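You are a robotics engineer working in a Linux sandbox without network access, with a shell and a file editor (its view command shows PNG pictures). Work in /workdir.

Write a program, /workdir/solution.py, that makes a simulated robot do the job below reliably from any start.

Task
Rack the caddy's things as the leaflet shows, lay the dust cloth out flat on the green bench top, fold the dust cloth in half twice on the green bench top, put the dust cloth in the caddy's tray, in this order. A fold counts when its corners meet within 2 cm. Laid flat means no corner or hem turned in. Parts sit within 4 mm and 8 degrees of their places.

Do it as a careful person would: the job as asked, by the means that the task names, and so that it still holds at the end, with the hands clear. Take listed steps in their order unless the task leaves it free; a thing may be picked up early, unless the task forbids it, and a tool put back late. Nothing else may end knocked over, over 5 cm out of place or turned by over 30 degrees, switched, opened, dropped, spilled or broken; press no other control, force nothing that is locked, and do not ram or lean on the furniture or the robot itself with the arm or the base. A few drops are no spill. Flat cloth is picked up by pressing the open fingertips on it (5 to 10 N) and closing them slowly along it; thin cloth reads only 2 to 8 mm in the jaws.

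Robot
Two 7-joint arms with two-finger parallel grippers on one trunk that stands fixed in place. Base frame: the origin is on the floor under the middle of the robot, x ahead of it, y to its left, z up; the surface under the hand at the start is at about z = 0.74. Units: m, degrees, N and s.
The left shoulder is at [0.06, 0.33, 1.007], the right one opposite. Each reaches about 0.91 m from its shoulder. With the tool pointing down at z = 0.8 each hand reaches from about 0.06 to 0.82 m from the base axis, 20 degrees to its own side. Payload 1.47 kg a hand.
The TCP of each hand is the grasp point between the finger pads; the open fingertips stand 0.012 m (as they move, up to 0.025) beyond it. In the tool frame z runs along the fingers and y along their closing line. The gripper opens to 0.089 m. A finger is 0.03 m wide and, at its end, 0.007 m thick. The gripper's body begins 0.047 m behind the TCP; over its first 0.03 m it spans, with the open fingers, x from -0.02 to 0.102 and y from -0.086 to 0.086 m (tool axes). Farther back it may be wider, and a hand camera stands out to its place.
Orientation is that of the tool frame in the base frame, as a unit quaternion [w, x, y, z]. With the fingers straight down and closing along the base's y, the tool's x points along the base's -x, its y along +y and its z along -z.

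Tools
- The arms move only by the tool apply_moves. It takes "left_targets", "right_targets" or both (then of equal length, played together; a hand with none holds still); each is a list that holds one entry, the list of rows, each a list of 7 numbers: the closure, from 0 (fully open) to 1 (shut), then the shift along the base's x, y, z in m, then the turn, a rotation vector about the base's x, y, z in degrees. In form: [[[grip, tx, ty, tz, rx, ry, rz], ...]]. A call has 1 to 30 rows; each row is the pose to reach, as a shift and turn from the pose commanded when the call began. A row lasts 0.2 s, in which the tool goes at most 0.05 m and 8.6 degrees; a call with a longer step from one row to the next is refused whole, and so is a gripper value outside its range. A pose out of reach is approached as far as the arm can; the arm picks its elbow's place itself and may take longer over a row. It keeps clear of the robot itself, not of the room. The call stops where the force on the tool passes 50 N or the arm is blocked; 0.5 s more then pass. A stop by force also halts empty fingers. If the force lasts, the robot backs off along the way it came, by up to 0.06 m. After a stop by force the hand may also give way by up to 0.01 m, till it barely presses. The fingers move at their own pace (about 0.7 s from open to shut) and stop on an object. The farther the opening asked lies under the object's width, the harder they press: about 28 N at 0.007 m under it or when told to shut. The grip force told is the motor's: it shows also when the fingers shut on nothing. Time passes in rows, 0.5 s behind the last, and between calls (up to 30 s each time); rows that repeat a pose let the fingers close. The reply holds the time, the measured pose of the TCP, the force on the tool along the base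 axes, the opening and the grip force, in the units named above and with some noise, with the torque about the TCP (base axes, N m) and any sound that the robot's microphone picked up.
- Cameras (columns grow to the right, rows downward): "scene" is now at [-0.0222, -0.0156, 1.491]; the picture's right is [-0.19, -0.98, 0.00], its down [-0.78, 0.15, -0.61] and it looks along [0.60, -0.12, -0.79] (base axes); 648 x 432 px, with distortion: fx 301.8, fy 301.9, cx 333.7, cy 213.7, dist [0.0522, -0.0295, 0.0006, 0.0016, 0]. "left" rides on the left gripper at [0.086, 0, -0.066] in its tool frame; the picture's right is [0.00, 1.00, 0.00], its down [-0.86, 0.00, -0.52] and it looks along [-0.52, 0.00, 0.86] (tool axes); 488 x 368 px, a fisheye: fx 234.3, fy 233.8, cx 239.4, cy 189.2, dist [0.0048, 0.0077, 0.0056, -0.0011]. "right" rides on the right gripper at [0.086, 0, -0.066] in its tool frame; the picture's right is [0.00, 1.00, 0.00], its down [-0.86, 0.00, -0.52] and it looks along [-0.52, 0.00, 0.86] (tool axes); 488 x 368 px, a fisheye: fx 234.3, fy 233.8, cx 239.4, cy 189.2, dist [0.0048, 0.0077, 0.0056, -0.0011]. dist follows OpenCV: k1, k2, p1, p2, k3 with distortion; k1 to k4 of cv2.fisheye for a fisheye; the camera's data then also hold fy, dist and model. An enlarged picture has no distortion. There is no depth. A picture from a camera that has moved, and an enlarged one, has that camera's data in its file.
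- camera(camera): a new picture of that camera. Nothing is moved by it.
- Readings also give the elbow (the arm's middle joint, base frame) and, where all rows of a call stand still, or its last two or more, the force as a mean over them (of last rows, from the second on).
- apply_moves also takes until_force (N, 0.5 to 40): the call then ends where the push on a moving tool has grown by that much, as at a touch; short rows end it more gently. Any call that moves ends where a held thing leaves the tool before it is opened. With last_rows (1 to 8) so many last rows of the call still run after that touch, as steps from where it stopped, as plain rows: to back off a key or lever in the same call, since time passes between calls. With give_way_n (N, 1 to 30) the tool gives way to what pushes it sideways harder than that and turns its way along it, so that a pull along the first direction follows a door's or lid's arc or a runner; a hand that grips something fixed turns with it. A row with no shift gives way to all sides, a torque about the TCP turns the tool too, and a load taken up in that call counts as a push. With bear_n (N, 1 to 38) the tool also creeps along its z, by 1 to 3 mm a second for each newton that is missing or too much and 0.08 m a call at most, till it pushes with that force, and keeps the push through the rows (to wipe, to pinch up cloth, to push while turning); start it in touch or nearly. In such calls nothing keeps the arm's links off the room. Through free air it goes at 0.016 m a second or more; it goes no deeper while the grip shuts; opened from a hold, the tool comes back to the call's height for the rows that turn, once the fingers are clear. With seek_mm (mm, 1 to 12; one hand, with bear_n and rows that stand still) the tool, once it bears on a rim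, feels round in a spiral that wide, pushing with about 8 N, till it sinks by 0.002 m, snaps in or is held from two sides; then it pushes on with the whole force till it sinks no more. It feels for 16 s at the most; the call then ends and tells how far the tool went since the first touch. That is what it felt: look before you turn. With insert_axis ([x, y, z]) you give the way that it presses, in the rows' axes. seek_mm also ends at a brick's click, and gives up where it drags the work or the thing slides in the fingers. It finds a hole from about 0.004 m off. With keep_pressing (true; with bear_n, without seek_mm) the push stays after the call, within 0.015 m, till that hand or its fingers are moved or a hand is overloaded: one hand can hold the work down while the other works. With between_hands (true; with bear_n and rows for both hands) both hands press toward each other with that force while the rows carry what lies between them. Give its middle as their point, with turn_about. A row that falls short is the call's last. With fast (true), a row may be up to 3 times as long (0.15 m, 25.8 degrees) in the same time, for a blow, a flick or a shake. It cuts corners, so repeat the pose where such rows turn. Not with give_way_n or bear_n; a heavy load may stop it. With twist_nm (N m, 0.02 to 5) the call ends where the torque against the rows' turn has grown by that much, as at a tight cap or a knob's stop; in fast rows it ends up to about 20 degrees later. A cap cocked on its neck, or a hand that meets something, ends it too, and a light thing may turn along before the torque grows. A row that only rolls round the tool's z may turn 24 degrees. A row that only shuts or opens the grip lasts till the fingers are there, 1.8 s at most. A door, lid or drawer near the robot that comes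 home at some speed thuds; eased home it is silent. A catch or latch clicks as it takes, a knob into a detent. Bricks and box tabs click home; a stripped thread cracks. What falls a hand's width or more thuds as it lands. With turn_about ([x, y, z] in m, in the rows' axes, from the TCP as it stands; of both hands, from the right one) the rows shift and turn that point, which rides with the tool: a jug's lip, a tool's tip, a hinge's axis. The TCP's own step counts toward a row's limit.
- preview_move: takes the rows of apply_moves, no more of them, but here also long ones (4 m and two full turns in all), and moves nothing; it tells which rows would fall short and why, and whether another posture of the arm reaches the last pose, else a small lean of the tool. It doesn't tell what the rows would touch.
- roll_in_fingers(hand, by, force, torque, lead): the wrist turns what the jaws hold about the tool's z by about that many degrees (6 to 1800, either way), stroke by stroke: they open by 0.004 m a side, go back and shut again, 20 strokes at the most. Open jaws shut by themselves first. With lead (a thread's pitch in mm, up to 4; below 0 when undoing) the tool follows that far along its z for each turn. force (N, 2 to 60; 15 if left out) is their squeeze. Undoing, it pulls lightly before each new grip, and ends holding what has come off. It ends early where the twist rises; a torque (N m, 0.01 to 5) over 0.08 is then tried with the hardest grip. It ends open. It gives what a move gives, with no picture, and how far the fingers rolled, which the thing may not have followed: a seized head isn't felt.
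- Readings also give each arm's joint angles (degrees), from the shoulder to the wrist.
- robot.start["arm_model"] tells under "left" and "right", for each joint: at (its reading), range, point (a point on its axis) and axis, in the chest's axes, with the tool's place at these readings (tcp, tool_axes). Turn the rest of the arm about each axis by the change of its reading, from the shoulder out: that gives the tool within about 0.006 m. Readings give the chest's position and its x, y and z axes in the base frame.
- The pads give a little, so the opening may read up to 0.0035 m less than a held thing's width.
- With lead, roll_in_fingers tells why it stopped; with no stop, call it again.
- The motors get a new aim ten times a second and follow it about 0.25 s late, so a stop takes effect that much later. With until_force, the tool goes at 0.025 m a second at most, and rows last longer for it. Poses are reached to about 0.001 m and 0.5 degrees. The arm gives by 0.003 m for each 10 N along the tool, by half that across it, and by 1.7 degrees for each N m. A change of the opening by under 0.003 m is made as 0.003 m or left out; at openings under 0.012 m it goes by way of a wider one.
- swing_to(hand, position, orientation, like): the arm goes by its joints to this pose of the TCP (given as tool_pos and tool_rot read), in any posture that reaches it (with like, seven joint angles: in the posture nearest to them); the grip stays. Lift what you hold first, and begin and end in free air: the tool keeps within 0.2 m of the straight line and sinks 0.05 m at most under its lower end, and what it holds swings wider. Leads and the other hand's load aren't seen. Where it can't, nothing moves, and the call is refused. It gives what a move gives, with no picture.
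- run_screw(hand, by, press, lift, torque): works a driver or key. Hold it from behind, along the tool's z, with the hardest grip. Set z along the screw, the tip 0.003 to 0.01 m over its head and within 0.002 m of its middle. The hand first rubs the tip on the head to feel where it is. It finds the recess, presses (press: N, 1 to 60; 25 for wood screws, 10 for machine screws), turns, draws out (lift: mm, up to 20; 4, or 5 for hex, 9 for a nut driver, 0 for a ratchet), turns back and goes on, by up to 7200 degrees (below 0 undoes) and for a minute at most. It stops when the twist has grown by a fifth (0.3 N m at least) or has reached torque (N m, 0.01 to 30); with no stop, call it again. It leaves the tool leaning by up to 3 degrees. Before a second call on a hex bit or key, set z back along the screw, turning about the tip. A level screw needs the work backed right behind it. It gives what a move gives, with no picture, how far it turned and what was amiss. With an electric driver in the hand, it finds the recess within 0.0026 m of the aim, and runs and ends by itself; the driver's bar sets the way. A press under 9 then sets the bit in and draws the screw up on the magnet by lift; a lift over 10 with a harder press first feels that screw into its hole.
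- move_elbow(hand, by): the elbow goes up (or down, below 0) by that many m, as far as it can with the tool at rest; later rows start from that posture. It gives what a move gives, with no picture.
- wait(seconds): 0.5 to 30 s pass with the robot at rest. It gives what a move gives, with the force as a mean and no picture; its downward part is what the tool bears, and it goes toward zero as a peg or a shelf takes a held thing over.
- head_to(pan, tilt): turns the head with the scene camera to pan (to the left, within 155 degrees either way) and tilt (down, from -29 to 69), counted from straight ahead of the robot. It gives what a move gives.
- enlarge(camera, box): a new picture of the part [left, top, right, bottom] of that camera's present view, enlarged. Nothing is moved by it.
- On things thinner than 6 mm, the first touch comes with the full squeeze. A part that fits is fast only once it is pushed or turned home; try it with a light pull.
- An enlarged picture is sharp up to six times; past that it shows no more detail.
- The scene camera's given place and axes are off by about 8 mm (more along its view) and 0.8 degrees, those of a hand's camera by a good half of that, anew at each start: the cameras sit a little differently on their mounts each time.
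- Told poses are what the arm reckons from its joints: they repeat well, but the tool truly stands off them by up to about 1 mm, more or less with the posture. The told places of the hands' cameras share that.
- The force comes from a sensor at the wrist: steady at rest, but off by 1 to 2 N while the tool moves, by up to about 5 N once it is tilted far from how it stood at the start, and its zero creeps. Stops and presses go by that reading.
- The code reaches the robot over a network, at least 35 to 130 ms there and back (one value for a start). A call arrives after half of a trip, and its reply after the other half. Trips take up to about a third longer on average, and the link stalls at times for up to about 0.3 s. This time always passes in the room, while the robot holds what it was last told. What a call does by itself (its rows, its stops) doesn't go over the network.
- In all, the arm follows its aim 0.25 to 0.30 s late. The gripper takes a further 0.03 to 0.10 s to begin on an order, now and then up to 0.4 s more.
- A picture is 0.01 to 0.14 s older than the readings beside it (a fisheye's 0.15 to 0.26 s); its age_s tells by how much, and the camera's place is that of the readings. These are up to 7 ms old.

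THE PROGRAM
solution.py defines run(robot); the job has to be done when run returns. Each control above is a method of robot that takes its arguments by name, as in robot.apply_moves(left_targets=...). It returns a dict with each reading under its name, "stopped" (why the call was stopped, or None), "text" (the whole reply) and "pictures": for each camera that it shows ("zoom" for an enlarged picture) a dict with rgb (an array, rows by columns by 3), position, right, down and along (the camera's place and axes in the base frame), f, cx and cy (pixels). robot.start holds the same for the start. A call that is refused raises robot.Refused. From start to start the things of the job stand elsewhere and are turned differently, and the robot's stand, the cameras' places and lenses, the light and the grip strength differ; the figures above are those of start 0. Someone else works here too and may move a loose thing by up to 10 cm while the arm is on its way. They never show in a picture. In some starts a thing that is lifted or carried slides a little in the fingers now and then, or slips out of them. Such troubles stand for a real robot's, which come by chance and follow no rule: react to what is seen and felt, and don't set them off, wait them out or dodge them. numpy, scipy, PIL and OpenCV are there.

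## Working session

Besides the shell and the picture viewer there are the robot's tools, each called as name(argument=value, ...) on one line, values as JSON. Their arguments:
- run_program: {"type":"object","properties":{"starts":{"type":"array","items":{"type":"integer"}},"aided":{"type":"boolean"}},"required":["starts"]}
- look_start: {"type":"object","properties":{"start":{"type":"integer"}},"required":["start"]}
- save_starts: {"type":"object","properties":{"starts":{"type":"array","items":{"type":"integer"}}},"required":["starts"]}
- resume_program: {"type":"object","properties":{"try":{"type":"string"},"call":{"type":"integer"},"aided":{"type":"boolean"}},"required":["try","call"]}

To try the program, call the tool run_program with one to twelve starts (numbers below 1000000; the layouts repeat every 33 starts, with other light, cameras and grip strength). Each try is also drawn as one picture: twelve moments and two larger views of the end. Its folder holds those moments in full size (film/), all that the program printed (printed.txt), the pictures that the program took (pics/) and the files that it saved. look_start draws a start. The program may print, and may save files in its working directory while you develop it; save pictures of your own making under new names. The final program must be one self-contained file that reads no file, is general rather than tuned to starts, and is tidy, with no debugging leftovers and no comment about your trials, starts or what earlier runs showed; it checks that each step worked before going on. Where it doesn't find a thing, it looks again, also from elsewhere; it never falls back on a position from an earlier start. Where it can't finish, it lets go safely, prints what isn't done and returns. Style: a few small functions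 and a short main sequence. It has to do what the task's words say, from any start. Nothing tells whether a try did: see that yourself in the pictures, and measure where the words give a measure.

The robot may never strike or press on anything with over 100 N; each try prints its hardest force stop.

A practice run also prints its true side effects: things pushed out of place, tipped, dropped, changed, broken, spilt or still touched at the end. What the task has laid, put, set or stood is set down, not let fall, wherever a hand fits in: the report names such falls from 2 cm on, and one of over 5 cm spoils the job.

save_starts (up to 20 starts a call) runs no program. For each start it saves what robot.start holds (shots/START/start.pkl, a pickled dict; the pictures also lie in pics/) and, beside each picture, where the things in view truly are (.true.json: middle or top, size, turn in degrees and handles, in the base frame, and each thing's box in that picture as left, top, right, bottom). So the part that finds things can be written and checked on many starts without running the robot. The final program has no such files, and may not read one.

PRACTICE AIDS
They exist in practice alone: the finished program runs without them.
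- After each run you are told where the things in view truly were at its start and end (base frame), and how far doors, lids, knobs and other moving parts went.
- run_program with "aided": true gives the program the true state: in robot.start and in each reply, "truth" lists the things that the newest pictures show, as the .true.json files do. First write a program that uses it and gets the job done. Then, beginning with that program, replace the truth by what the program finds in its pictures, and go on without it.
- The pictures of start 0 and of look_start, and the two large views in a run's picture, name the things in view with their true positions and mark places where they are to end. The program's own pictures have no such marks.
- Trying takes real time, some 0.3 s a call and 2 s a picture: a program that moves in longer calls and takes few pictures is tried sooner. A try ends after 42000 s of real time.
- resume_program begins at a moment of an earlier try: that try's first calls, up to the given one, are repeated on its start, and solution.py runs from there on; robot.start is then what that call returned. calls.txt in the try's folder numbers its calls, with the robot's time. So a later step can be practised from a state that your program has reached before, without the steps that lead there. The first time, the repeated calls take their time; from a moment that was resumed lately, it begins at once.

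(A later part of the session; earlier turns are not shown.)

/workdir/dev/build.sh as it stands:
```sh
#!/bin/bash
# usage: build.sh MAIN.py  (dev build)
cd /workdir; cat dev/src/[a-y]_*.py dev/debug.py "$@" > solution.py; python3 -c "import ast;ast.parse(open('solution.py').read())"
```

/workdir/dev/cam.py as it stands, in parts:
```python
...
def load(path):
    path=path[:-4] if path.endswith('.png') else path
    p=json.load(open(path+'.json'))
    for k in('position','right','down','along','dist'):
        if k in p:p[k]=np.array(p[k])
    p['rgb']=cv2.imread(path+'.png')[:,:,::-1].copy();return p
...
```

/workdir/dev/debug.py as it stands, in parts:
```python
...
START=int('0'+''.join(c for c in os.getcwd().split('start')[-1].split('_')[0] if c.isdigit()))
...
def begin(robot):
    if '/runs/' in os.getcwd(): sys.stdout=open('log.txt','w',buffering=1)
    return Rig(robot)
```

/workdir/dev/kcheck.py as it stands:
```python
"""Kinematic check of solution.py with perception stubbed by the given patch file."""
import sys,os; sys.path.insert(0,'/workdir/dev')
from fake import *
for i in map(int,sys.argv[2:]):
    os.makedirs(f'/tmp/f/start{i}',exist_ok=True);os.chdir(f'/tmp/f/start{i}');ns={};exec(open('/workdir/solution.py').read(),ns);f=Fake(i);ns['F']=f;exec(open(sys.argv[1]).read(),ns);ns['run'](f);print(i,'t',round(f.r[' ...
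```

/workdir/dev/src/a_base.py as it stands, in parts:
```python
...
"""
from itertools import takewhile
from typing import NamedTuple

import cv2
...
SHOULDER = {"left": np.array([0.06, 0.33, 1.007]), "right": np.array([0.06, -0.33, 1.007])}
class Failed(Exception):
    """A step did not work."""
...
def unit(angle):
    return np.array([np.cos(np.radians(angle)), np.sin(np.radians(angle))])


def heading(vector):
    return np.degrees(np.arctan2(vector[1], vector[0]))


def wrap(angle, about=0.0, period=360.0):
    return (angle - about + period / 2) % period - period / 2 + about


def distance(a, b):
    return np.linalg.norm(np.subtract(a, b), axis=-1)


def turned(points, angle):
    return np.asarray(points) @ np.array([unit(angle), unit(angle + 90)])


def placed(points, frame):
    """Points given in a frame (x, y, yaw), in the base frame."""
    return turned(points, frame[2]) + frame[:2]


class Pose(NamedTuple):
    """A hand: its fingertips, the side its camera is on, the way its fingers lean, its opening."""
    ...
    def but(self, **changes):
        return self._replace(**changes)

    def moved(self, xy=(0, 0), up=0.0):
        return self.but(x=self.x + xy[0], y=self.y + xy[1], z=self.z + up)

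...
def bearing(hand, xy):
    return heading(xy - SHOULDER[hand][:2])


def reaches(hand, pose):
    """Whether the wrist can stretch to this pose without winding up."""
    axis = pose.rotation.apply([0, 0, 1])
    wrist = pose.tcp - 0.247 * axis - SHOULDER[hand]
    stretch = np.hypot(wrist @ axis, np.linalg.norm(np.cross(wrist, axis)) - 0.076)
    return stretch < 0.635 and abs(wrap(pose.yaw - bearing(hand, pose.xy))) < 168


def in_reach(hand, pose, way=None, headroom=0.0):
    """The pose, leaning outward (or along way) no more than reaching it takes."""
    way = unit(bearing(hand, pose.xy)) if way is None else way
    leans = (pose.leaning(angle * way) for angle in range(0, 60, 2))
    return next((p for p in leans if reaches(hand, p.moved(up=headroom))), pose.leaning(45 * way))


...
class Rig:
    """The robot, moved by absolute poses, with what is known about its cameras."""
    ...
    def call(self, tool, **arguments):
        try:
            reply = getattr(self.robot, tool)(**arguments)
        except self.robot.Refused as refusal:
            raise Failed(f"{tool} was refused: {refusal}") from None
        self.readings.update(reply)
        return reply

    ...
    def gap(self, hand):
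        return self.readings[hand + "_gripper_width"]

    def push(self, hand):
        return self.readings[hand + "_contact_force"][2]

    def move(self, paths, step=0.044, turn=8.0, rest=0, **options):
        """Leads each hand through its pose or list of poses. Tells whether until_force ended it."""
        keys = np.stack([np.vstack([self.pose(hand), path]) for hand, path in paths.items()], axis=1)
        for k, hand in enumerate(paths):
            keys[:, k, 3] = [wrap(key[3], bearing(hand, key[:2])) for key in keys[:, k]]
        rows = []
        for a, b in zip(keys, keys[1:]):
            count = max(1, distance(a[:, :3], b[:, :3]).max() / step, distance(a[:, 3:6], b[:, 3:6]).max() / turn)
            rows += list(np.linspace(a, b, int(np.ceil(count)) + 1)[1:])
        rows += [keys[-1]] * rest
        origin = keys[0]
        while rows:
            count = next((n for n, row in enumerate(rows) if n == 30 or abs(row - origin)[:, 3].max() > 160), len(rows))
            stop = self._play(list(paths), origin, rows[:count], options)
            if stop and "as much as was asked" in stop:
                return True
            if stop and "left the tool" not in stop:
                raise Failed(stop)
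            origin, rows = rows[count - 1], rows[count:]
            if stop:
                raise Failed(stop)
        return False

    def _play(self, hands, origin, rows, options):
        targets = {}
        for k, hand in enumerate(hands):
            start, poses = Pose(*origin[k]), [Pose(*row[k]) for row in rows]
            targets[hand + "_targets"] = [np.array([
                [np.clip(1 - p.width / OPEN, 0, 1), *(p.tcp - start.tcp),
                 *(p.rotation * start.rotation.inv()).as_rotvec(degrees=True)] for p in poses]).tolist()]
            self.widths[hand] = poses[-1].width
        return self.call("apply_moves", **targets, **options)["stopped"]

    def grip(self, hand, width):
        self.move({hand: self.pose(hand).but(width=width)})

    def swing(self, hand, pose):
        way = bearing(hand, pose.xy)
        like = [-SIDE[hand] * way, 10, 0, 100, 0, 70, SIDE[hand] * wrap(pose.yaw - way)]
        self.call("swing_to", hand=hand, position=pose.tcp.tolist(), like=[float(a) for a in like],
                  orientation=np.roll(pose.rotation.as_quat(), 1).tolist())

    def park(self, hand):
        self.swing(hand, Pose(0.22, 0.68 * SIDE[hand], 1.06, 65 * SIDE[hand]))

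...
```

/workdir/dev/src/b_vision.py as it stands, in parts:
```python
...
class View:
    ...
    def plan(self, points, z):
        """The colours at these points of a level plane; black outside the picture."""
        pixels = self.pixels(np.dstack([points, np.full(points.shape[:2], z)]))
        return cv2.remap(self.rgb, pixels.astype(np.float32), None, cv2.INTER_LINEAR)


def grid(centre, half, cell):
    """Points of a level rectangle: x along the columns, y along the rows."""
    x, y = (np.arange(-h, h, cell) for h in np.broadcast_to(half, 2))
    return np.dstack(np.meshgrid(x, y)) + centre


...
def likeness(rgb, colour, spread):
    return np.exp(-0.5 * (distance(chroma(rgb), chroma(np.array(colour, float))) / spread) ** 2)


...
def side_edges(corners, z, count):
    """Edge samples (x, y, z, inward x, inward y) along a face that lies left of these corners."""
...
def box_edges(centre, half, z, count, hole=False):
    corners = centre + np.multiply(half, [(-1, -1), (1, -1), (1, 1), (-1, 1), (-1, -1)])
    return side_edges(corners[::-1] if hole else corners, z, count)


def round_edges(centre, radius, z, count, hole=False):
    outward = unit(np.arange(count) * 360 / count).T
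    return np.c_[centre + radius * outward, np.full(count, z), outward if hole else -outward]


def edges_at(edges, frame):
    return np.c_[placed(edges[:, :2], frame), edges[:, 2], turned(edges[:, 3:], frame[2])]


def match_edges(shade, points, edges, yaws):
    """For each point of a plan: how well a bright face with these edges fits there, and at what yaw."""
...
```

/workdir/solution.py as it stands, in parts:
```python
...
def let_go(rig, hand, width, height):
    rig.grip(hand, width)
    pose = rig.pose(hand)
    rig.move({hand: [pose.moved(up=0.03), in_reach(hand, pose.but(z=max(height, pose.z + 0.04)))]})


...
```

```bash
cd /workdir/dev; python3 - <<'E'
import re
s=open('src/a_base.py').read()
s=s.replace('''from itertools import takewhile
from typing import NamedTuple
''','''import re
from dataclasses import dataclass
from typing import NamedTuple
''')
old=s[s.index("        origin = keys[0]\n"):s.index("    def _play")]
new='''        origin = keys[0]
        while rows:
            count = next((n for n, row in enumerate(rows) if n == 30 or abs(row - origin)[:, 3].max() > 160), len(rows))
            stop = self._play(list(paths), origin, rows[:count], options) or ""
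            if "left the tool" in stop:  # callers check their grip once the move is over
                left = np.array(rows[int(re.search(r"row (\\d+)", stop)[1]) - 1:])
                return self.move(dict(zip(paths, left.swapaxes(0, 1))), step, turn, **options)
            if "as much as was asked" in stop:
                return True
            if stop:
                raise Failed(stop)
            origin, rows = rows[count - 1], rows[count:]
        return False

'''
s=s.replace(old,new)
s=s.replace('''    def push(self, hand):''','''    def holds(self, hand, width):
        """Whether the jaws press on something about this wide."""
        return self.readings[hand + "_grip_force"] > 1.5 and -0.009 < self.gap(hand) - width < 0.003

    def push(self, hand):''')
s=s.replace('''    def swing(self, hand, pose):''','''    def let_go(self, hand, width, height):
        self.grip(hand, width)
        pose = self.pose(hand)
        self.move({hand: [pose.moved(up=0.03), in_reach(hand, pose.but(z=max(height, pose.z + 0.04)))]})

    def swing(self, hand, pose):''')
open('src/a_base.py','w').write(s)
E
cat > src/c_caddy.py <<'E'


# ------------------------------------------------- the caddy and its things
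# The caddy's frame has its origin in the middle of the tray and y toward the rack.

TRAY_Z, RACK_Z, WALL_Z, PIN_Z = 0.746, 0.766, 0.776, 0.811
CADDY_MIDDLE = np.array([0, 0.057])
CADDY_CORNERS = np.array([(-0.118, -0.118), (0.118, -0.118), (0.118, 0.232), (-0.118, 0.232)])
CADDY_EDGES = np.vstack([
    side_edges([(-0.118, 0.115), *CADDY_CORNERS[:2], (0.118, 0.115)], WALL_Z, 20),
    side_edges([(0.118, 0.125), *CADDY_CORNERS[2:], (-0.118, 0.125)], RACK_Z, 16),
    box_edges((0, 0), (0.112, 0.112), WALL_Z, 20, hole=True),
    box_edges((0.03, 0.2033), (0.0285, 0.0135), RACK_Z, 6, hole=True),
    *(round_edges((x, 0.1468), 0.022, RACK_Z, 24, hole=True) for x in (-0.072, 0, 0.072))])
CADDY_WALLS = box_edges((0, 0), (0.115, 0.115), WALL_Z, 21)
CADDY_COLUMNS = np.array([(-0.036, 0.2033, 0.012, PIN_Z), (-0.09, 0.2033, 0.004, PIN_Z), (0.09, 0.2033, 0.004, PIN_Z),
                          *((x, y, 0.003, WALL_Z) for x, y in CADDY_WALLS[:, :2])])  # x, y, radius, top


@dataclass(eq=False)
class Thing:
    name: str
    colour: tuple      # of its top
    edges: np.ndarray  # of its top
    width: float
    height: float
    squeeze: float     # how far under its width the jaws are asked to close
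    place: tuple       # in the caddy's frame
    seat: float        # the height of its foot when racked
    entry: float       # the height at which its foot meets the rack
    round: bool = True

    @property
    def radius(self):
        return distance(self.edges[:, :2], 0).max()

    def shading(self, rgb):
        return likeness(rgb, self.colour, 0.22) * rgb.sum(axis=-1) * (80 / sum(self.colour))


TAPE = np.vstack([round_edges((0, 0), 0.024, 0, 36), round_edges((0, 0), 0.014, 0, 18, hole=True)])
SLEEVE = np.vstack([round_edges((0, 0), 0.0175, 0, 36), round_edges((0, 0), 0.0085, 0, 18, hole=True)])
POT, SPONGE = round_edges((0, 0), 0.021, 0, 36), box_edges((0, 0), (0.027, 0.012), 0, 12)
THINGS = [  # in the leaflet's order
    Thing("yellow tape", (175, 149, 49), TAPE, 0.048, 0.024, 0.005, (-0.036, 0.2033), RACK_Z, PIN_Z),
    Thing("purple tape", (105, 77, 103), TAPE, 0.048, 0.024, 0.005, (-0.036, 0.2033), RACK_Z + 0.024, PIN_Z),
    Thing("sponge", (176, 148, 47), SPONGE, 0.024, 0.075, 0.007, (0.03, 0.2033), TRAY_Z, RACK_Z, round=False),
    Thing("sleeve", (158, 151, 116), SLEEVE, 0.035, 0.1, 0.008, (0.09, 0.2033), RACK_Z, PIN_Z),
    Thing("sleeve", (158, 151, 116), SLEEVE, 0.035, 0.1, 0.008, (-0.09, 0.2033), RACK_Z, PIN_Z),
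    Thing("blue pot", (91, 101, 129), POT, 0.042, 0.056, 0.005, (-0.072, 0.1468), TRAY_Z, RACK_Z),
    Thing("green pot", (83, 119, 63), POT, 0.042, 0.056, 0.005, (0, 0.1468), TRAY_Z, RACK_Z),
    Thing("red pot", (155, 70, 56), POT, 0.042, 0.056, 0.005, (0.072, 0.1468), TRAY_Z, RACK_Z)]


def woodiness(rgb):
    return rgb @ np.array([1, -0.5, -0.3], np.float32)


def search_caddy(view, centre, half):
    """The caddy's rough frame within half of centre."""
    points = grid(centre, np.add(half, 0.25), 0.004)
    score, yaw = match_edges(woodiness(view.plan(points, 0.772)), points, CADDY_EDGES, np.arange(-180, 180, 3))
    best = np.unravel_index(score.argmax(), score.shape)
    return np.r_[points[best], yaw[best]]


def fit_caddy(view, guess):
    """The caddy's frame in this view, or None."""
    frame, _, share = fit_edges([view], woodiness, CADDY_EDGES, guess, (6, 3, 2))
    if share < 0.5:
        frame, _, share = fit_edges([view], woodiness, CADDY_EDGES, search_caddy(view, guess[:2], 0.12), (8, 6, 3, 2))
    note('caddy', frame, share)
    return frame if share > 0.4 else None


def find_top(view, thing, z, centre, half, avoid=()):
    """The frame of the thing's top on the plane z within half of centre, or None."""
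    points = grid(centre, half + 0.035, 0.0015)
    edges = thing.edges + [0, 0, z, 0, 0]
    score, yaw = match_edges(thing.shading(view.plan(points, z)), points, edges, range(0, 1 if thing.round else 180, 4))
    score[abs(points - centre).max(axis=2) > half] = 0
    for spot in avoid:
        score[distance(points, spot[:2]) < 0.033] = 0
    best = np.unravel_index(score.argmax(), score.shape)
    frame, _, share = fit_edges([view], thing.shading, edges, np.r_[points[best], yaw[best]], (4, 3, 2))
    SCORES.append((thing.name, round(half, 3), round(float(score[best]), 2), round(float(share), 2)))
    return frame if score[best] > 0.45 and share > 0.3 else None


class Survey:
    """The caddy's frame, its racked things and where the loose ones stand, from one view."""

    def __init__(self, view, frame):
        self.frame, self.loose = frame, {}
        self.racked = [thing for thing in THINGS if self._seated(view, thing)]
        if THINGS[1] in self.racked:  # the purple tape hides the yellow one that bears it
            self.racked = list(dict.fromkeys([THINGS[0], *self.racked]))
        for thing in THINGS:
            taken = [*(placed(t.place, frame) for t in (thing, *self.racked)), *self.loose.values()]
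            spot = thing not in self.racked and find_top(view, thing, TRAY_Z + thing.height, frame[:2], 0.2, taken)
            if isinstance(spot, np.ndarray):
                self.loose[thing] = spot

    def _seated(self, view, thing):
        place = placed(thing.place, self.frame)
        top = find_top(view, thing, thing.seat + thing.height, place, 0.006)
        return top is not None and distance(top[:2], place) < 0.005

    def obstacles(self, apart_from=(0, 0), by=0.015):
        """Upright columns (x, y, radius, top) that the hand has to miss."""
        columns = np.array([
            *np.c_[placed(CADDY_COLUMNS[:, :2], self.frame), CADDY_COLUMNS[:, 2:]],
            *((*placed(t.place, self.frame), t.radius, t.seat + t.height) for t in self.racked),
            *((*spot[:2], t.radius, TRAY_Z + t.height) for t, spot in self.loose.items())])
        return columns[distance(columns[:, :2], apart_from) > by]


def overview(frame, yaw):
    return in_reach("right", Pose(*placed((0, 0.04), frame) - 0.016 * unit(yaw), 0.95, yaw))


def find_caddy(rig):
    """The caddy's rough frame, from the head."""
    rig.park("right")
    frame = search_caddy(rig.view("scene"), (0.62, -0.3), (0.25, 0.5))
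    rig.swing("right", overview(frame, bearing("right", frame[:2])))
    return frame


def calibrate(rig, guess):
    """Finds how the right camera sits on its mount, from three sides; gives the caddy's frame."""
    views = []
    for turn in (0, -80, 80):
        rig.move({"right": overview(guess, bearing("right", guess[:2]) + turn)}, rest=1)
        views.append(rig.view("right"))
    guess = search_caddy(views[0], guess[:2], 0.12)
    frame, mount, share = fit_edges(views, woodiness, CADDY_EDGES, guess, (10, 6, 4, 3, 2), 0.004)
    note('mount', mount * 1000, share)
    if share < 0.5:
        raise Failed("the caddy was not found")
    rig.mounts["right"] = mount
    return frame


def survey_caddy(rig, guess):
    """Looks at the caddy from one side after another, till all its things are accounted for."""
    surveys = []
    for turn in (0, 180, 90, 270):
        yaw = wrap(guess[2], bearing("right", guess[:2]), 180) + turn
        yaw = bearing("right", guess[:2]) + np.clip(wrap(yaw - bearing("right", guess[:2])), -150, 150)
        rig.move({"right": overview(guess, yaw)}, rest=1)
        view = rig.view("right")
        frame = fit_caddy(view, guess)
        guess = find_caddy(rig) if frame is None else frame
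        if frame is not None:
            surveys.append(Survey(view, frame))
            rig.audit(surveys[-1])
            if len(surveys[-1].racked) + len(surveys[-1].loose) == len(THINGS):
                break
    if not surveys:
        raise Failed("the caddy was not found")
    return max(surveys, key=lambda survey: len(survey.racked) + len(survey.loose))
E
cat > src/d_rack.py <<'E'


# ------------------------------------------------- sliding the caddy, racking

GRIP_DEPTH = 0.018  # of the fingertips under a thing's top
HOVER_Z = 0.89
NUDGES = [(0, 0), *(0.0015 * unit(a) for a in (90, 270, 0, 180)), *(0.003 * unit(a) for a in range(0, 360, 45))]


def clearance(pose, obstacles, load=None):
    """The least gap between the columns and the upright hand with its load."""
    jaw = pose.width / 2
    boxes = [(0, 0.015, 0.015, jaw + 0.012), (0.02, 0.015, 0.015, jaw + 0.02),  # height over the tips, back, front, side
             (0.04, 0.02, 0.02, jaw + 0.035), (0.068, 0.02, 0.102, 0.086), (0.1, 0.04, 0.11, 0.086)]
    if load:
        boxes.append((GRIP_DEPTH - load.height, load.radius, load.radius, load.radius))
    local, gaps = turned(obstacles[:, :2] - pose.xy, -pose.yaw), []
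    for rise, back, front, side in boxes:
        beside = distance(local, np.clip(local, (-back, -side), (front, side))) - obstacles[:, 2]
        gaps.append(np.maximum(beside, pose.z + rise - obstacles[:, 3]))
    return np.min(gaps)


def clearest(pose, turns, obstacles, like):
    """The pose, turned so that the hand has room and then so that its yaw is near like."""
    poses = [pose.but(yaw=wrap(pose.yaw + turn, bearing("right", pose.xy))) for turn in turns]
    return max((p for p in poses if abs(p.yaw - bearing("right", p.xy)) < 168),
               key=lambda p: min(clearance(p, obstacles), 0.012) - 1e-5 * abs(p.yaw - like))


def wall_hold(survey, shift):
    """A free hold on the tray's wall from which a pull by shift turns the caddy least."""
    def cost(pose):
        arm = pose.xy - placed(CADDY_MIDDLE, survey.frame)
        room = min(clearance(pose, survey.obstacles()[len(CADDY_COLUMNS):]), 0.008)
        out_of_reach = sum(not reaches("right", pose.moved(part * shift, 0.06)) for part in (0, 0.3, 1))
        return abs(arm @ unit(heading(shift) + 90)) - 20 * room + out_of_reach

    walls = [w for w in edges_at(CADDY_WALLS, survey.frame)[(CADDY_WALLS[:, 1] < 0.09) & (abs(CADDY_WALLS[:, :2]).min(axis=1) < 0.09)]]
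    return min((Pose(*w[:2], 0.762, heading(w[3:]) + turn, width=0.022) for w in walls for turn in (-90, 90)), key=cost)


def slide_caddy(rig, survey, goal):
    """Slides the caddy, unturned, till its origin is at the goal; gives the survey made there."""
    for _ in range(4):
        shift = goal - survey.frame[:2]
        if distance(shift, 0) < 0.012:
            return survey
        hold = wall_hold(survey, shift)
        rig.move({"right": [in_reach("right", hold.but(z=HOVER_Z + 0.02))]}, rest=1)
        frame = fit_caddy(rig.view("right"), survey.frame)
        if frame is not None and distance(frame[:2], survey.frame[:2]) < 0.004:
            rig.move({"right": [hold.moved(up=0.06), hold.moved(up=0.022)]})
            if not rig.move({"right": hold}, until_force=5):
                rig.grip("right", 0)
                rig.log(f'wall {turned(hold.xy - frame[:2], -frame[2])} shift {shift} lever {(hold.xy - placed(CADDY_MIDDLE, frame)) @ unit(heading(shift) + 90):.3f}')
                if rig.holds("right", 0.008):
                    rig.move({"right": hold.but(width=0).moved(shift)}, step=SLIDE)
                    rig.log('slid')
            rig.let_go("right", hold.width, HOVER_Z + 0.02)
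        survey = survey_caddy(rig, survey.frame + np.r_[rig.pose("right").xy - hold.xy, 0])
    raise Failed("the caddy could not be slid to its place")


def racking_spot(survey, bench_edge):
    """The nearest spot, nearer or to the right, where the upright hand reaches all over the caddy."""
    places = placed([thing.place for thing in THINGS], survey.frame)
    spots = np.vstack([places, *(spot[:2] for spot in survey.loose.values())])

    def cost(shift):
        too_far = distance(spots + shift, SHOULDER["right"][:2]).max() - 0.685
        overhang = bench_edge - shift[0] - min(placed(CADDY_MIDDLE, survey.frame)[0] - 0.08, places[:, 0].min() + 0.02)
        return distance(shift, 0) + 10 * max(too_far, 0) + 20 * max(overhang, 0)

    return survey.frame[:2] + min(-grid((0.15, 0.15), 0.15, 0.005).reshape(-1, 2), key=cost)


def take(rig, thing, survey):
    """Picks the thing up; tells whether that worked."""
    spot, top = survey.loose[thing], TRAY_Z + thing.height
    hold = Pose(*spot[:2], top - GRIP_DEPTH, spot[2], width=thing.width + 0.014)
    hold = clearest(hold, range(0, 360, 5 if thing.round else 180), survey.obstacles(spot[:2]), rig.pose("right").yaw)
    note('take', thing.name, 'room', clearance(hold, survey.obstacles(spot[:2])), 'yaw', wrap(hold.yaw - survey.frame[2]))
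    rig.move({"right": hold.but(z=HOVER_Z)}, rest=1)
    seen = find_top(rig.view("right"), thing, top, spot[:2], 0.01)
    if seen is None or distance(seen[:2], spot[:2]) > 0.008:
        note('NOT WHERE SEEN', SCORES[-1])
        return False
    rig.check(thing, seen)
    hold = hold.moved(seen[:2] - spot[:2])
    rig.move({"right": [hold.but(z=HOVER_Z - 0.01), hold.but(z=top + 0.012)]})
    if not rig.move({"right": hold}, until_force=5):
        rig.grip("right", thing.width - thing.squeeze)
        rig.log('gripped')
        if rig.holds("right", thing.width):
            return True
    rig.let_go("right", hold.width, HOVER_Z)
    return False


def carry(rig, thing, end, obstacles):
    """Carries the held thing to over this pose, no higher than what stands in the way takes."""
    start = rig.pose("right")
    way = [Pose(*pose) for pose in np.linspace(start, end, 20)]
    z = next(z for z in np.arange(end.z, 1.1, 0.005) if min(clearance(p.but(z=z), obstacles, thing) for p in way) > 0.009)
    rig.move({"right": [start.moved(up=0.01), start.but(z=z), end.but(z=z)]}, step=0.03, rest=1)


def put(rig, thing, survey):
    """Sets the held thing down in its place, feeling round for the hole or pin."""
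    lift, place = thing.height - GRIP_DEPTH, placed(thing.place, survey.frame)
    seat = Pose(*place, thing.seat + lift, survey.frame[2], width=thing.width + 0.01)
    seat = clearest(seat, range(0, 360, 5 if thing.round else 180), survey.obstacles(place), rig.pose("right").yaw)
    note('put', thing.name, 'room', clearance(seat, survey.obstacles(place)), 'yaw', wrap(seat.yaw - survey.frame[2]))
    seat, clear = seat.but(width=thing.width - thing.squeeze), thing.entry + lift + 0.007
    carry(rig, thing, seat.but(z=clear), survey.obstacles(rig.pose("right").xy))
    rig.log('carried')
    view, now = rig.view("right"), rig.pose("right")
    frame = fit_caddy(view, survey.frame)
    held = find_top(view, thing, now.z + GRIP_DEPTH, now.xy, 0.01)
    note('held', None if held is None else turned(held[:2] - now.xy, -now.yaw) * 1000, SCORES[-1], None if frame is None else (placed(thing.place, frame) - place) * 1000)
    rig.check(thing, np.r_[now.xy, 0])
    for nudge in NUDGES:
        if not rig.holds("right", thing.width):
            note('LOST')
            break
        above = seat.moved(nudge).but(z=clear)
        rig.move({"right": [above.but(z=rig.pose("right").z), above]}, step=0.03)
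        rig.move({"right": [above, seat.moved(nudge, -0.004)]}, until_force=4)
        rig.log(f'insert {nudge} {(rig.pose("right").z - seat.z) * 1000:.1f}')
        if rig.pose("right").z < clear - 0.016:
            if rig.pose("right").z > seat.z + 0.002:
                rig.move({"right": seat.moved(nudge, -0.004)}, until_force=8)
                rig.log(f'pressed {(rig.pose("right").z - seat.z) * 1000:.1f}')
            break
    else:
        raise Failed(f"the {thing.name} does not go into its place")
    rig.let_go("right", thing.width + 0.01, HOVER_Z)


def rack_things(rig, survey):
    """Racks the things in the leaflet's order; gives the last survey."""
    for _ in range(2 * len(THINGS)):
        thing = next((thing for thing in THINGS if thing not in survey.racked), None)
        if thing is None:
            return survey
        if thing not in survey.loose:
            raise Failed(f"the {thing.name} was not found")
        if take(rig, thing, survey):
            put(rig, thing, survey)
        survey = survey_caddy(rig, survey.frame)
    raise Failed("not all things could be racked")
E
cat >> debug.py <<'E'
SCORES=[]
def _items(s): return [t for t in s.readings.get('truth',[]) if any(w in t['name'] for w in('pot','tape','sleeve','sponge')) and 'goal' not in t['name']]
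def _audit(s,sv):
    print('survey t',s.readings['t'],'racked',len(sv.racked),'loose',len(sv.loose),' '.join(f"{n[:2]}{'?' if h>0.1 else ''}:{a}/{b}" for n,h,a,b in SCORES if a>0.3)); SCORES.clear()
    T=s.true("caddy's tray")
    if T:
        f=np.r_[T[0]['top'][:2],T[0]['yaw']]; print('  cerr',((sv.frame-f)[:2]*1000).round(1),round(wrap(sv.frame[2]-f[2]),1),'items',' '.join(f"{t['name'][:2]}{tuple(int(round(x)) for x in turned(t['centre'][:2]-f[:2],-f[2])*1000)}".replace(' ','')+(f"T{t['tilt']}" if t['tilt']>3 else '') for t in sorted(_items(s),key=lambda t:t['name'])))
        for th,sp in sv.loose.items():
            c=[t for t in _items(s) if all(w in t['name'] for w in th.name.split())]
            e=min([distance(t['centre'][:2],sp[:2]) for t in c],default=9)
            if e>0.003: print('  WRONG',th.name,round(e,4))
Rig.audit=_audit
E
cat > m_rack.py <<'E'
SLIDE=0.01 if START%2 else 0.005
def run(robot):
    rig=begin(robot)
    try:
        rig.park('left'); rig.call('head_to',pan=0,tilt=50)
        x0=rig.true('green bench top')[0]['top'][0]-0.32; yc=min(np.mean(rig.true('dust cloth')[0]['own_corners'],0)[1]-0.345,0.0)
        survey=survey_caddy(rig,calibrate(rig,find_caddy(rig))); home=survey.frame[:2]
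        survey=slide_caddy(rig,survey,racking_spot(survey,x0)); rig.log('MOVED')
        survey=rack_things(rig,survey); rig.log('RACKED')
        for t in _items(rig): note('END',t['name'],(turned(t['centre'][:2]-survey.frame[:2],-survey.frame[2])*1000).round(1),t['foot_top_z'],t['tilt'])
        need=placed(CADDY_CORNERS,survey.frame)[:,1].max()-(yc-0.215)
        survey=slide_caddy(rig,survey,survey.frame[:2]-[0,max(need,0)]); rig.log('ASIDE')
        survey=slide_caddy(rig,survey,home); rig.log('BACK')
        rig.park('right')
    except Failed as e: print('FAILED',e); rig.log('fail'); rig.view('scene'); rig.view('right')
E
./build.sh dev/m_rack.py
cat > /tmp/p.py <<'E'
note=lambda *a:(print(*a) if a[0] in('take','put') and a[3]<0.004 else None); Rig.log=lambda s,t,*a:(print(t) if 'wall' in t else None); Rig.check=lambda *a:None; Rig.view=lambda *a:None; Rig.audit=lambda *a:None
T=[t for t in F.r['truth'] if t['name']=="caddy's tray"][0]
CUR=[np.r_[T['top'][:2],T['yaw']]]; DONE=[]; SCORES.append(0)
search_caddy=lambda *a:CUR[0]
def fit_caddy(v,g): CUR[0]=g; return g
fit_edges=lambda v,s,e,c,*a:(c,np.zeros(6),1)
U=[(-.04,0),(.04,0),(0,-.073),(0.073,.073),(0,.073),(.073,-.073),(-.073,-.073),(-.073,.073)]
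def find_top(view,thing,z,c,half,*a): return np.r_[placed(U[THINGS.index(thing)],CUR[0]),CUR[0][2]+90]
Survey._seated=lambda s,v,t:t in DONE
_put=put
def put(rig,t,s): _put(rig,t,s); DONE.append(t)
Rig.holds=lambda *a:True
E
for i in $(seq 0 32); do echo $i; done | xargs -P 6 -I{} sh -c 'python3 kcheck.py /tmp/p.py {} > /tmp/k{}.txt 2>&1'; for i in $(seq 0 32); do grep -v "^wall" /tmp/k$i.txt | tail -4 | cut -c1-150; done; cat /tmp/k{21,29,31}.txt | grep wall
```

```text
take purple tape room -0.0009999999999998899 yaw -125.0
put green pot room 0.00390615821687898 yaw -100.0
put red pot room 0.00390615821687898 yaw -79.99999999999997
0 t 189 calls 108 bad 0
take yellow tape room -0.0009999999999998899 yaw -115.0
take purple tape room -0.0009999999999998899 yaw -124.99999999999997
1 t 143 calls 89 bad 0
take yellow tape room -0.0009999999999998899 yaw -115.00000000000006
take purple tape room -0.0009999999999998899 yaw -125.00000000000001
2 t 195 calls 115 bad 0
take yellow tape room -0.0009999999999998899 yaw -55.000000000000014
take purple tape room -0.0009999999999998899 yaw -64.99999999999999
3 t 181 calls 113 bad 0
take yellow tape room -0.0009999999999998899 yaw -115.00000000000001
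take purple tape room -0.0009999999999998899 yaw -124.99999999999994
4 t 209 calls 118 bad 0
take yellow tape room -0.0009999999999998899 yaw -54.99999999999997
take purple tape room -0.0009999999999998899 yaw -64.99999999999999
5 t 168 calls 105 bad 0
take yellow tape room -0.0009999999999998899 yaw -115.0
take purple tape room -0.0009999999999998899 yaw -125.0
6 t 171 calls 105 bad 0
take yellow tape room -0.0009999999999998899 yaw -115.0
take purple tape room -0.0009999999999998899 yaw -125.0
7 t 166 calls 106 bad 0
take yellow tape room -0.0009999999999998899 yaw -115.00000000000004
take purple tape room -0.0009999999999998899 yaw -125.00000000000004
8 t 192 calls 111 bad 0
take yellow tape room -0.0009999999999998899 yaw -55.0
take purple tape room -0.0009999999999998899 yaw -65.0
9 t 163 calls 104 bad 0
take yellow tape room -0.0009999999999998899 yaw -55.0
take purple tape room -0.0009999999999998899 yaw -65.0
10 t 165 calls 104 bad 0
take yellow tape room -0.0009999999999998899 yaw -115.0
take purple tape room -0.0009999999999998899 yaw -125.0
11 t 184 calls 107 bad 0
take yellow tape room -0.0009999999999998899 yaw -54.999999999999986
take purple tape room -0.0009999999999998899 yaw -65.00000000000001
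12 t 169 calls 104 bad 0
take yellow tape room -0.0009999999999998899 yaw -115.0
take purple tape room -0.0009999999999998899 yaw -125.0
13 t 186 calls 113 bad 0
take yellow tape room -0.0009999999999998899 yaw -54.999999999999986
take purple tape room -0.0009999999999998899 yaw -64.99999999999999
14 t 140 calls 88 bad 0
take yellow tape room -0.0009999999999998899 yaw -114.99999999999994
take purple tape room -0.0009999999999998899 yaw -124.99999999999999
15 t 169 calls 104 bad 0
take yellow tape room -0.0009999999999998899 yaw -115.0
take purple tape room -0.0009999999999998899 yaw -125.0
16 t 186 calls 114 bad 0
take yellow tape room -0.0009999999999998899 yaw -55.000000000000014
take purple tape room -0.0009999999999998899 yaw -65.0
17 t 162 calls 105 bad 0
take yellow tape room -0.0009999999999998899 yaw -115.0
take purple tape room -0.0009999999999998899 yaw -125.0
18 t 201 calls 116 bad 0
take yellow tape room -0.0009999999999998899 yaw -114.99999999999999
take purple tape room -0.0009999999999998899 yaw -124.99999999999999
19 t 142 calls 88 bad 0
take yellow tape room -0.0009999999999998899 yaw -115.00000000000009
take purple tape room -0.0009999999999998899 yaw -124.99999999999997
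20 t 178 calls 107 bad 0
take yellow tape room -0.0009999999999998899 yaw -54.999999999999986
take purple tape room -0.0009999999999998899 yaw -65.00000000000003
21 t 170 calls 105 bad 0
take yellow tape room -0.0009999999999998899 yaw -54.99999999999997
take purple tape room -0.0009999999999998899 yaw -65.00000000000001
22 t 178 calls 112 bad 0
take yellow tape room -0.0009999999999998899 yaw -55.000000000000014
take purple tape room -0.0009999999999998899 yaw -65.0
23 t 183 calls 112 bad 0
take yellow tape room -0.0009999999999998899 yaw -55.0
take purple tape room -0.0009999999999998899 yaw -65.0
24 t 170 calls 104 bad 0
take yellow tape room -0.0009999999999998899 yaw -115.00000000000003
take purple tape room -0.0009999999999998899 yaw -124.99999999999994
25 t 192 calls 116 bad 0
take yellow tape room -0.0009999999999998899 yaw -115.0
take purple tape room -0.0009999999999998899 yaw -125.0
put red pot room 0.0030000000000001137 yaw -100.0
26 t 195 calls 114 bad 0
take yellow tape room -0.0009999999999998899 yaw -115.0
take purple tape room -0.0009999999999998899 yaw -124.99999999999999
27 t 180 calls 108 bad 0
take yellow tape room -0.0009999999999998899 yaw -54.99999999999993
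take purple tape room -0.0009999999999998899 yaw -64.99999999999997
28 t 141 calls 88 bad 0
take yellow tape room -0.0009999999999998899 yaw -55.000000000000014
take purple tape room -0.0009999999999998899 yaw -65.0
29 t 184 calls 113 bad 0
take yellow tape room -0.0009999999999998899 yaw -54.999999999999986
take purple tape room -0.0009999999999998899 yaw -64.99999999999997
30 t 188 calls 112 bad 0
take yellow tape room -0.0009999999999998899 yaw -115.0
take purple tape room -0.0009999999999998899 yaw -125.0
31 t 195 calls 115 bad 0
take yellow tape room -0.0009999999999998899 yaw -115.0
take purple tape room -0.0009999999999998899 yaw -125.0
32 t 172 calls 106 bad 0
wall [-0.115  -0.0209] shift [-0.16  0.  ] lever -0.056
wall [-0.0836 -0.115 ] shift [0.16 0.  ] lever -0.020
wall [-0.115  -0.0209] shift [-0.135  0.   ] lever -0.047
wall [ 0.115  -0.0314] shift [ 0.     -0.0318] lever -0.004
wall [-0.0732 -0.115 ] shift [0.135  0.0318] lever 0.001
wall [0.115  0.0105] shift [-0.08 -0.01] lever 0.004
wall [-0.0836 -0.115 ] shift [ 0.     -0.3162] lever -0.017
wall [0.115  0.0836] shift [0.08   0.3262] lever 0.063
```

```bash
cd /workdir/dev; sed -i 's/^GRIP_DEPTH = 0.018/GRIP_DEPTH = 0.015/; s/(0.068, 0.02, 0.102, 0.086)/(0.071, 0.02, 0.102, 0.086)/' src/d_rack.py; ./build.sh dev/m_rack.py; python3 kcheck.py /tmp/p.py 0 26 | cut -c1-120; cat logs.sh
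```

```text
wall [-0.115   0.0418] shift [ 0.     -0.1273] lever -0.001
wall [-0.115   0.0418] shift [0.     0.1273] lever 0.001
0 t 189 calls 108 bad 0
wall [-0.115   0.0209] shift [-0.07 -0.02] lever -0.120
wall [-0.115   0.0627] shift [ 0.     -0.1881] lever -0.002
wall [0.115  0.0105] shift [0.07   0.2081] lever -0.001
26 t 199 calls 115 bad 0
#!/bin/bash
# usage: logs.sh RUNPREFIX pattern
for d in /workdir/runs/$1_start*; do echo "== $d"; grep -E "${2:-.}" $d/log.txt | sed 's/, /,/g; s/ {}//; s/0\.\([0-9]\)/.\1/g' | cut -c1-${3:-200}; done
```

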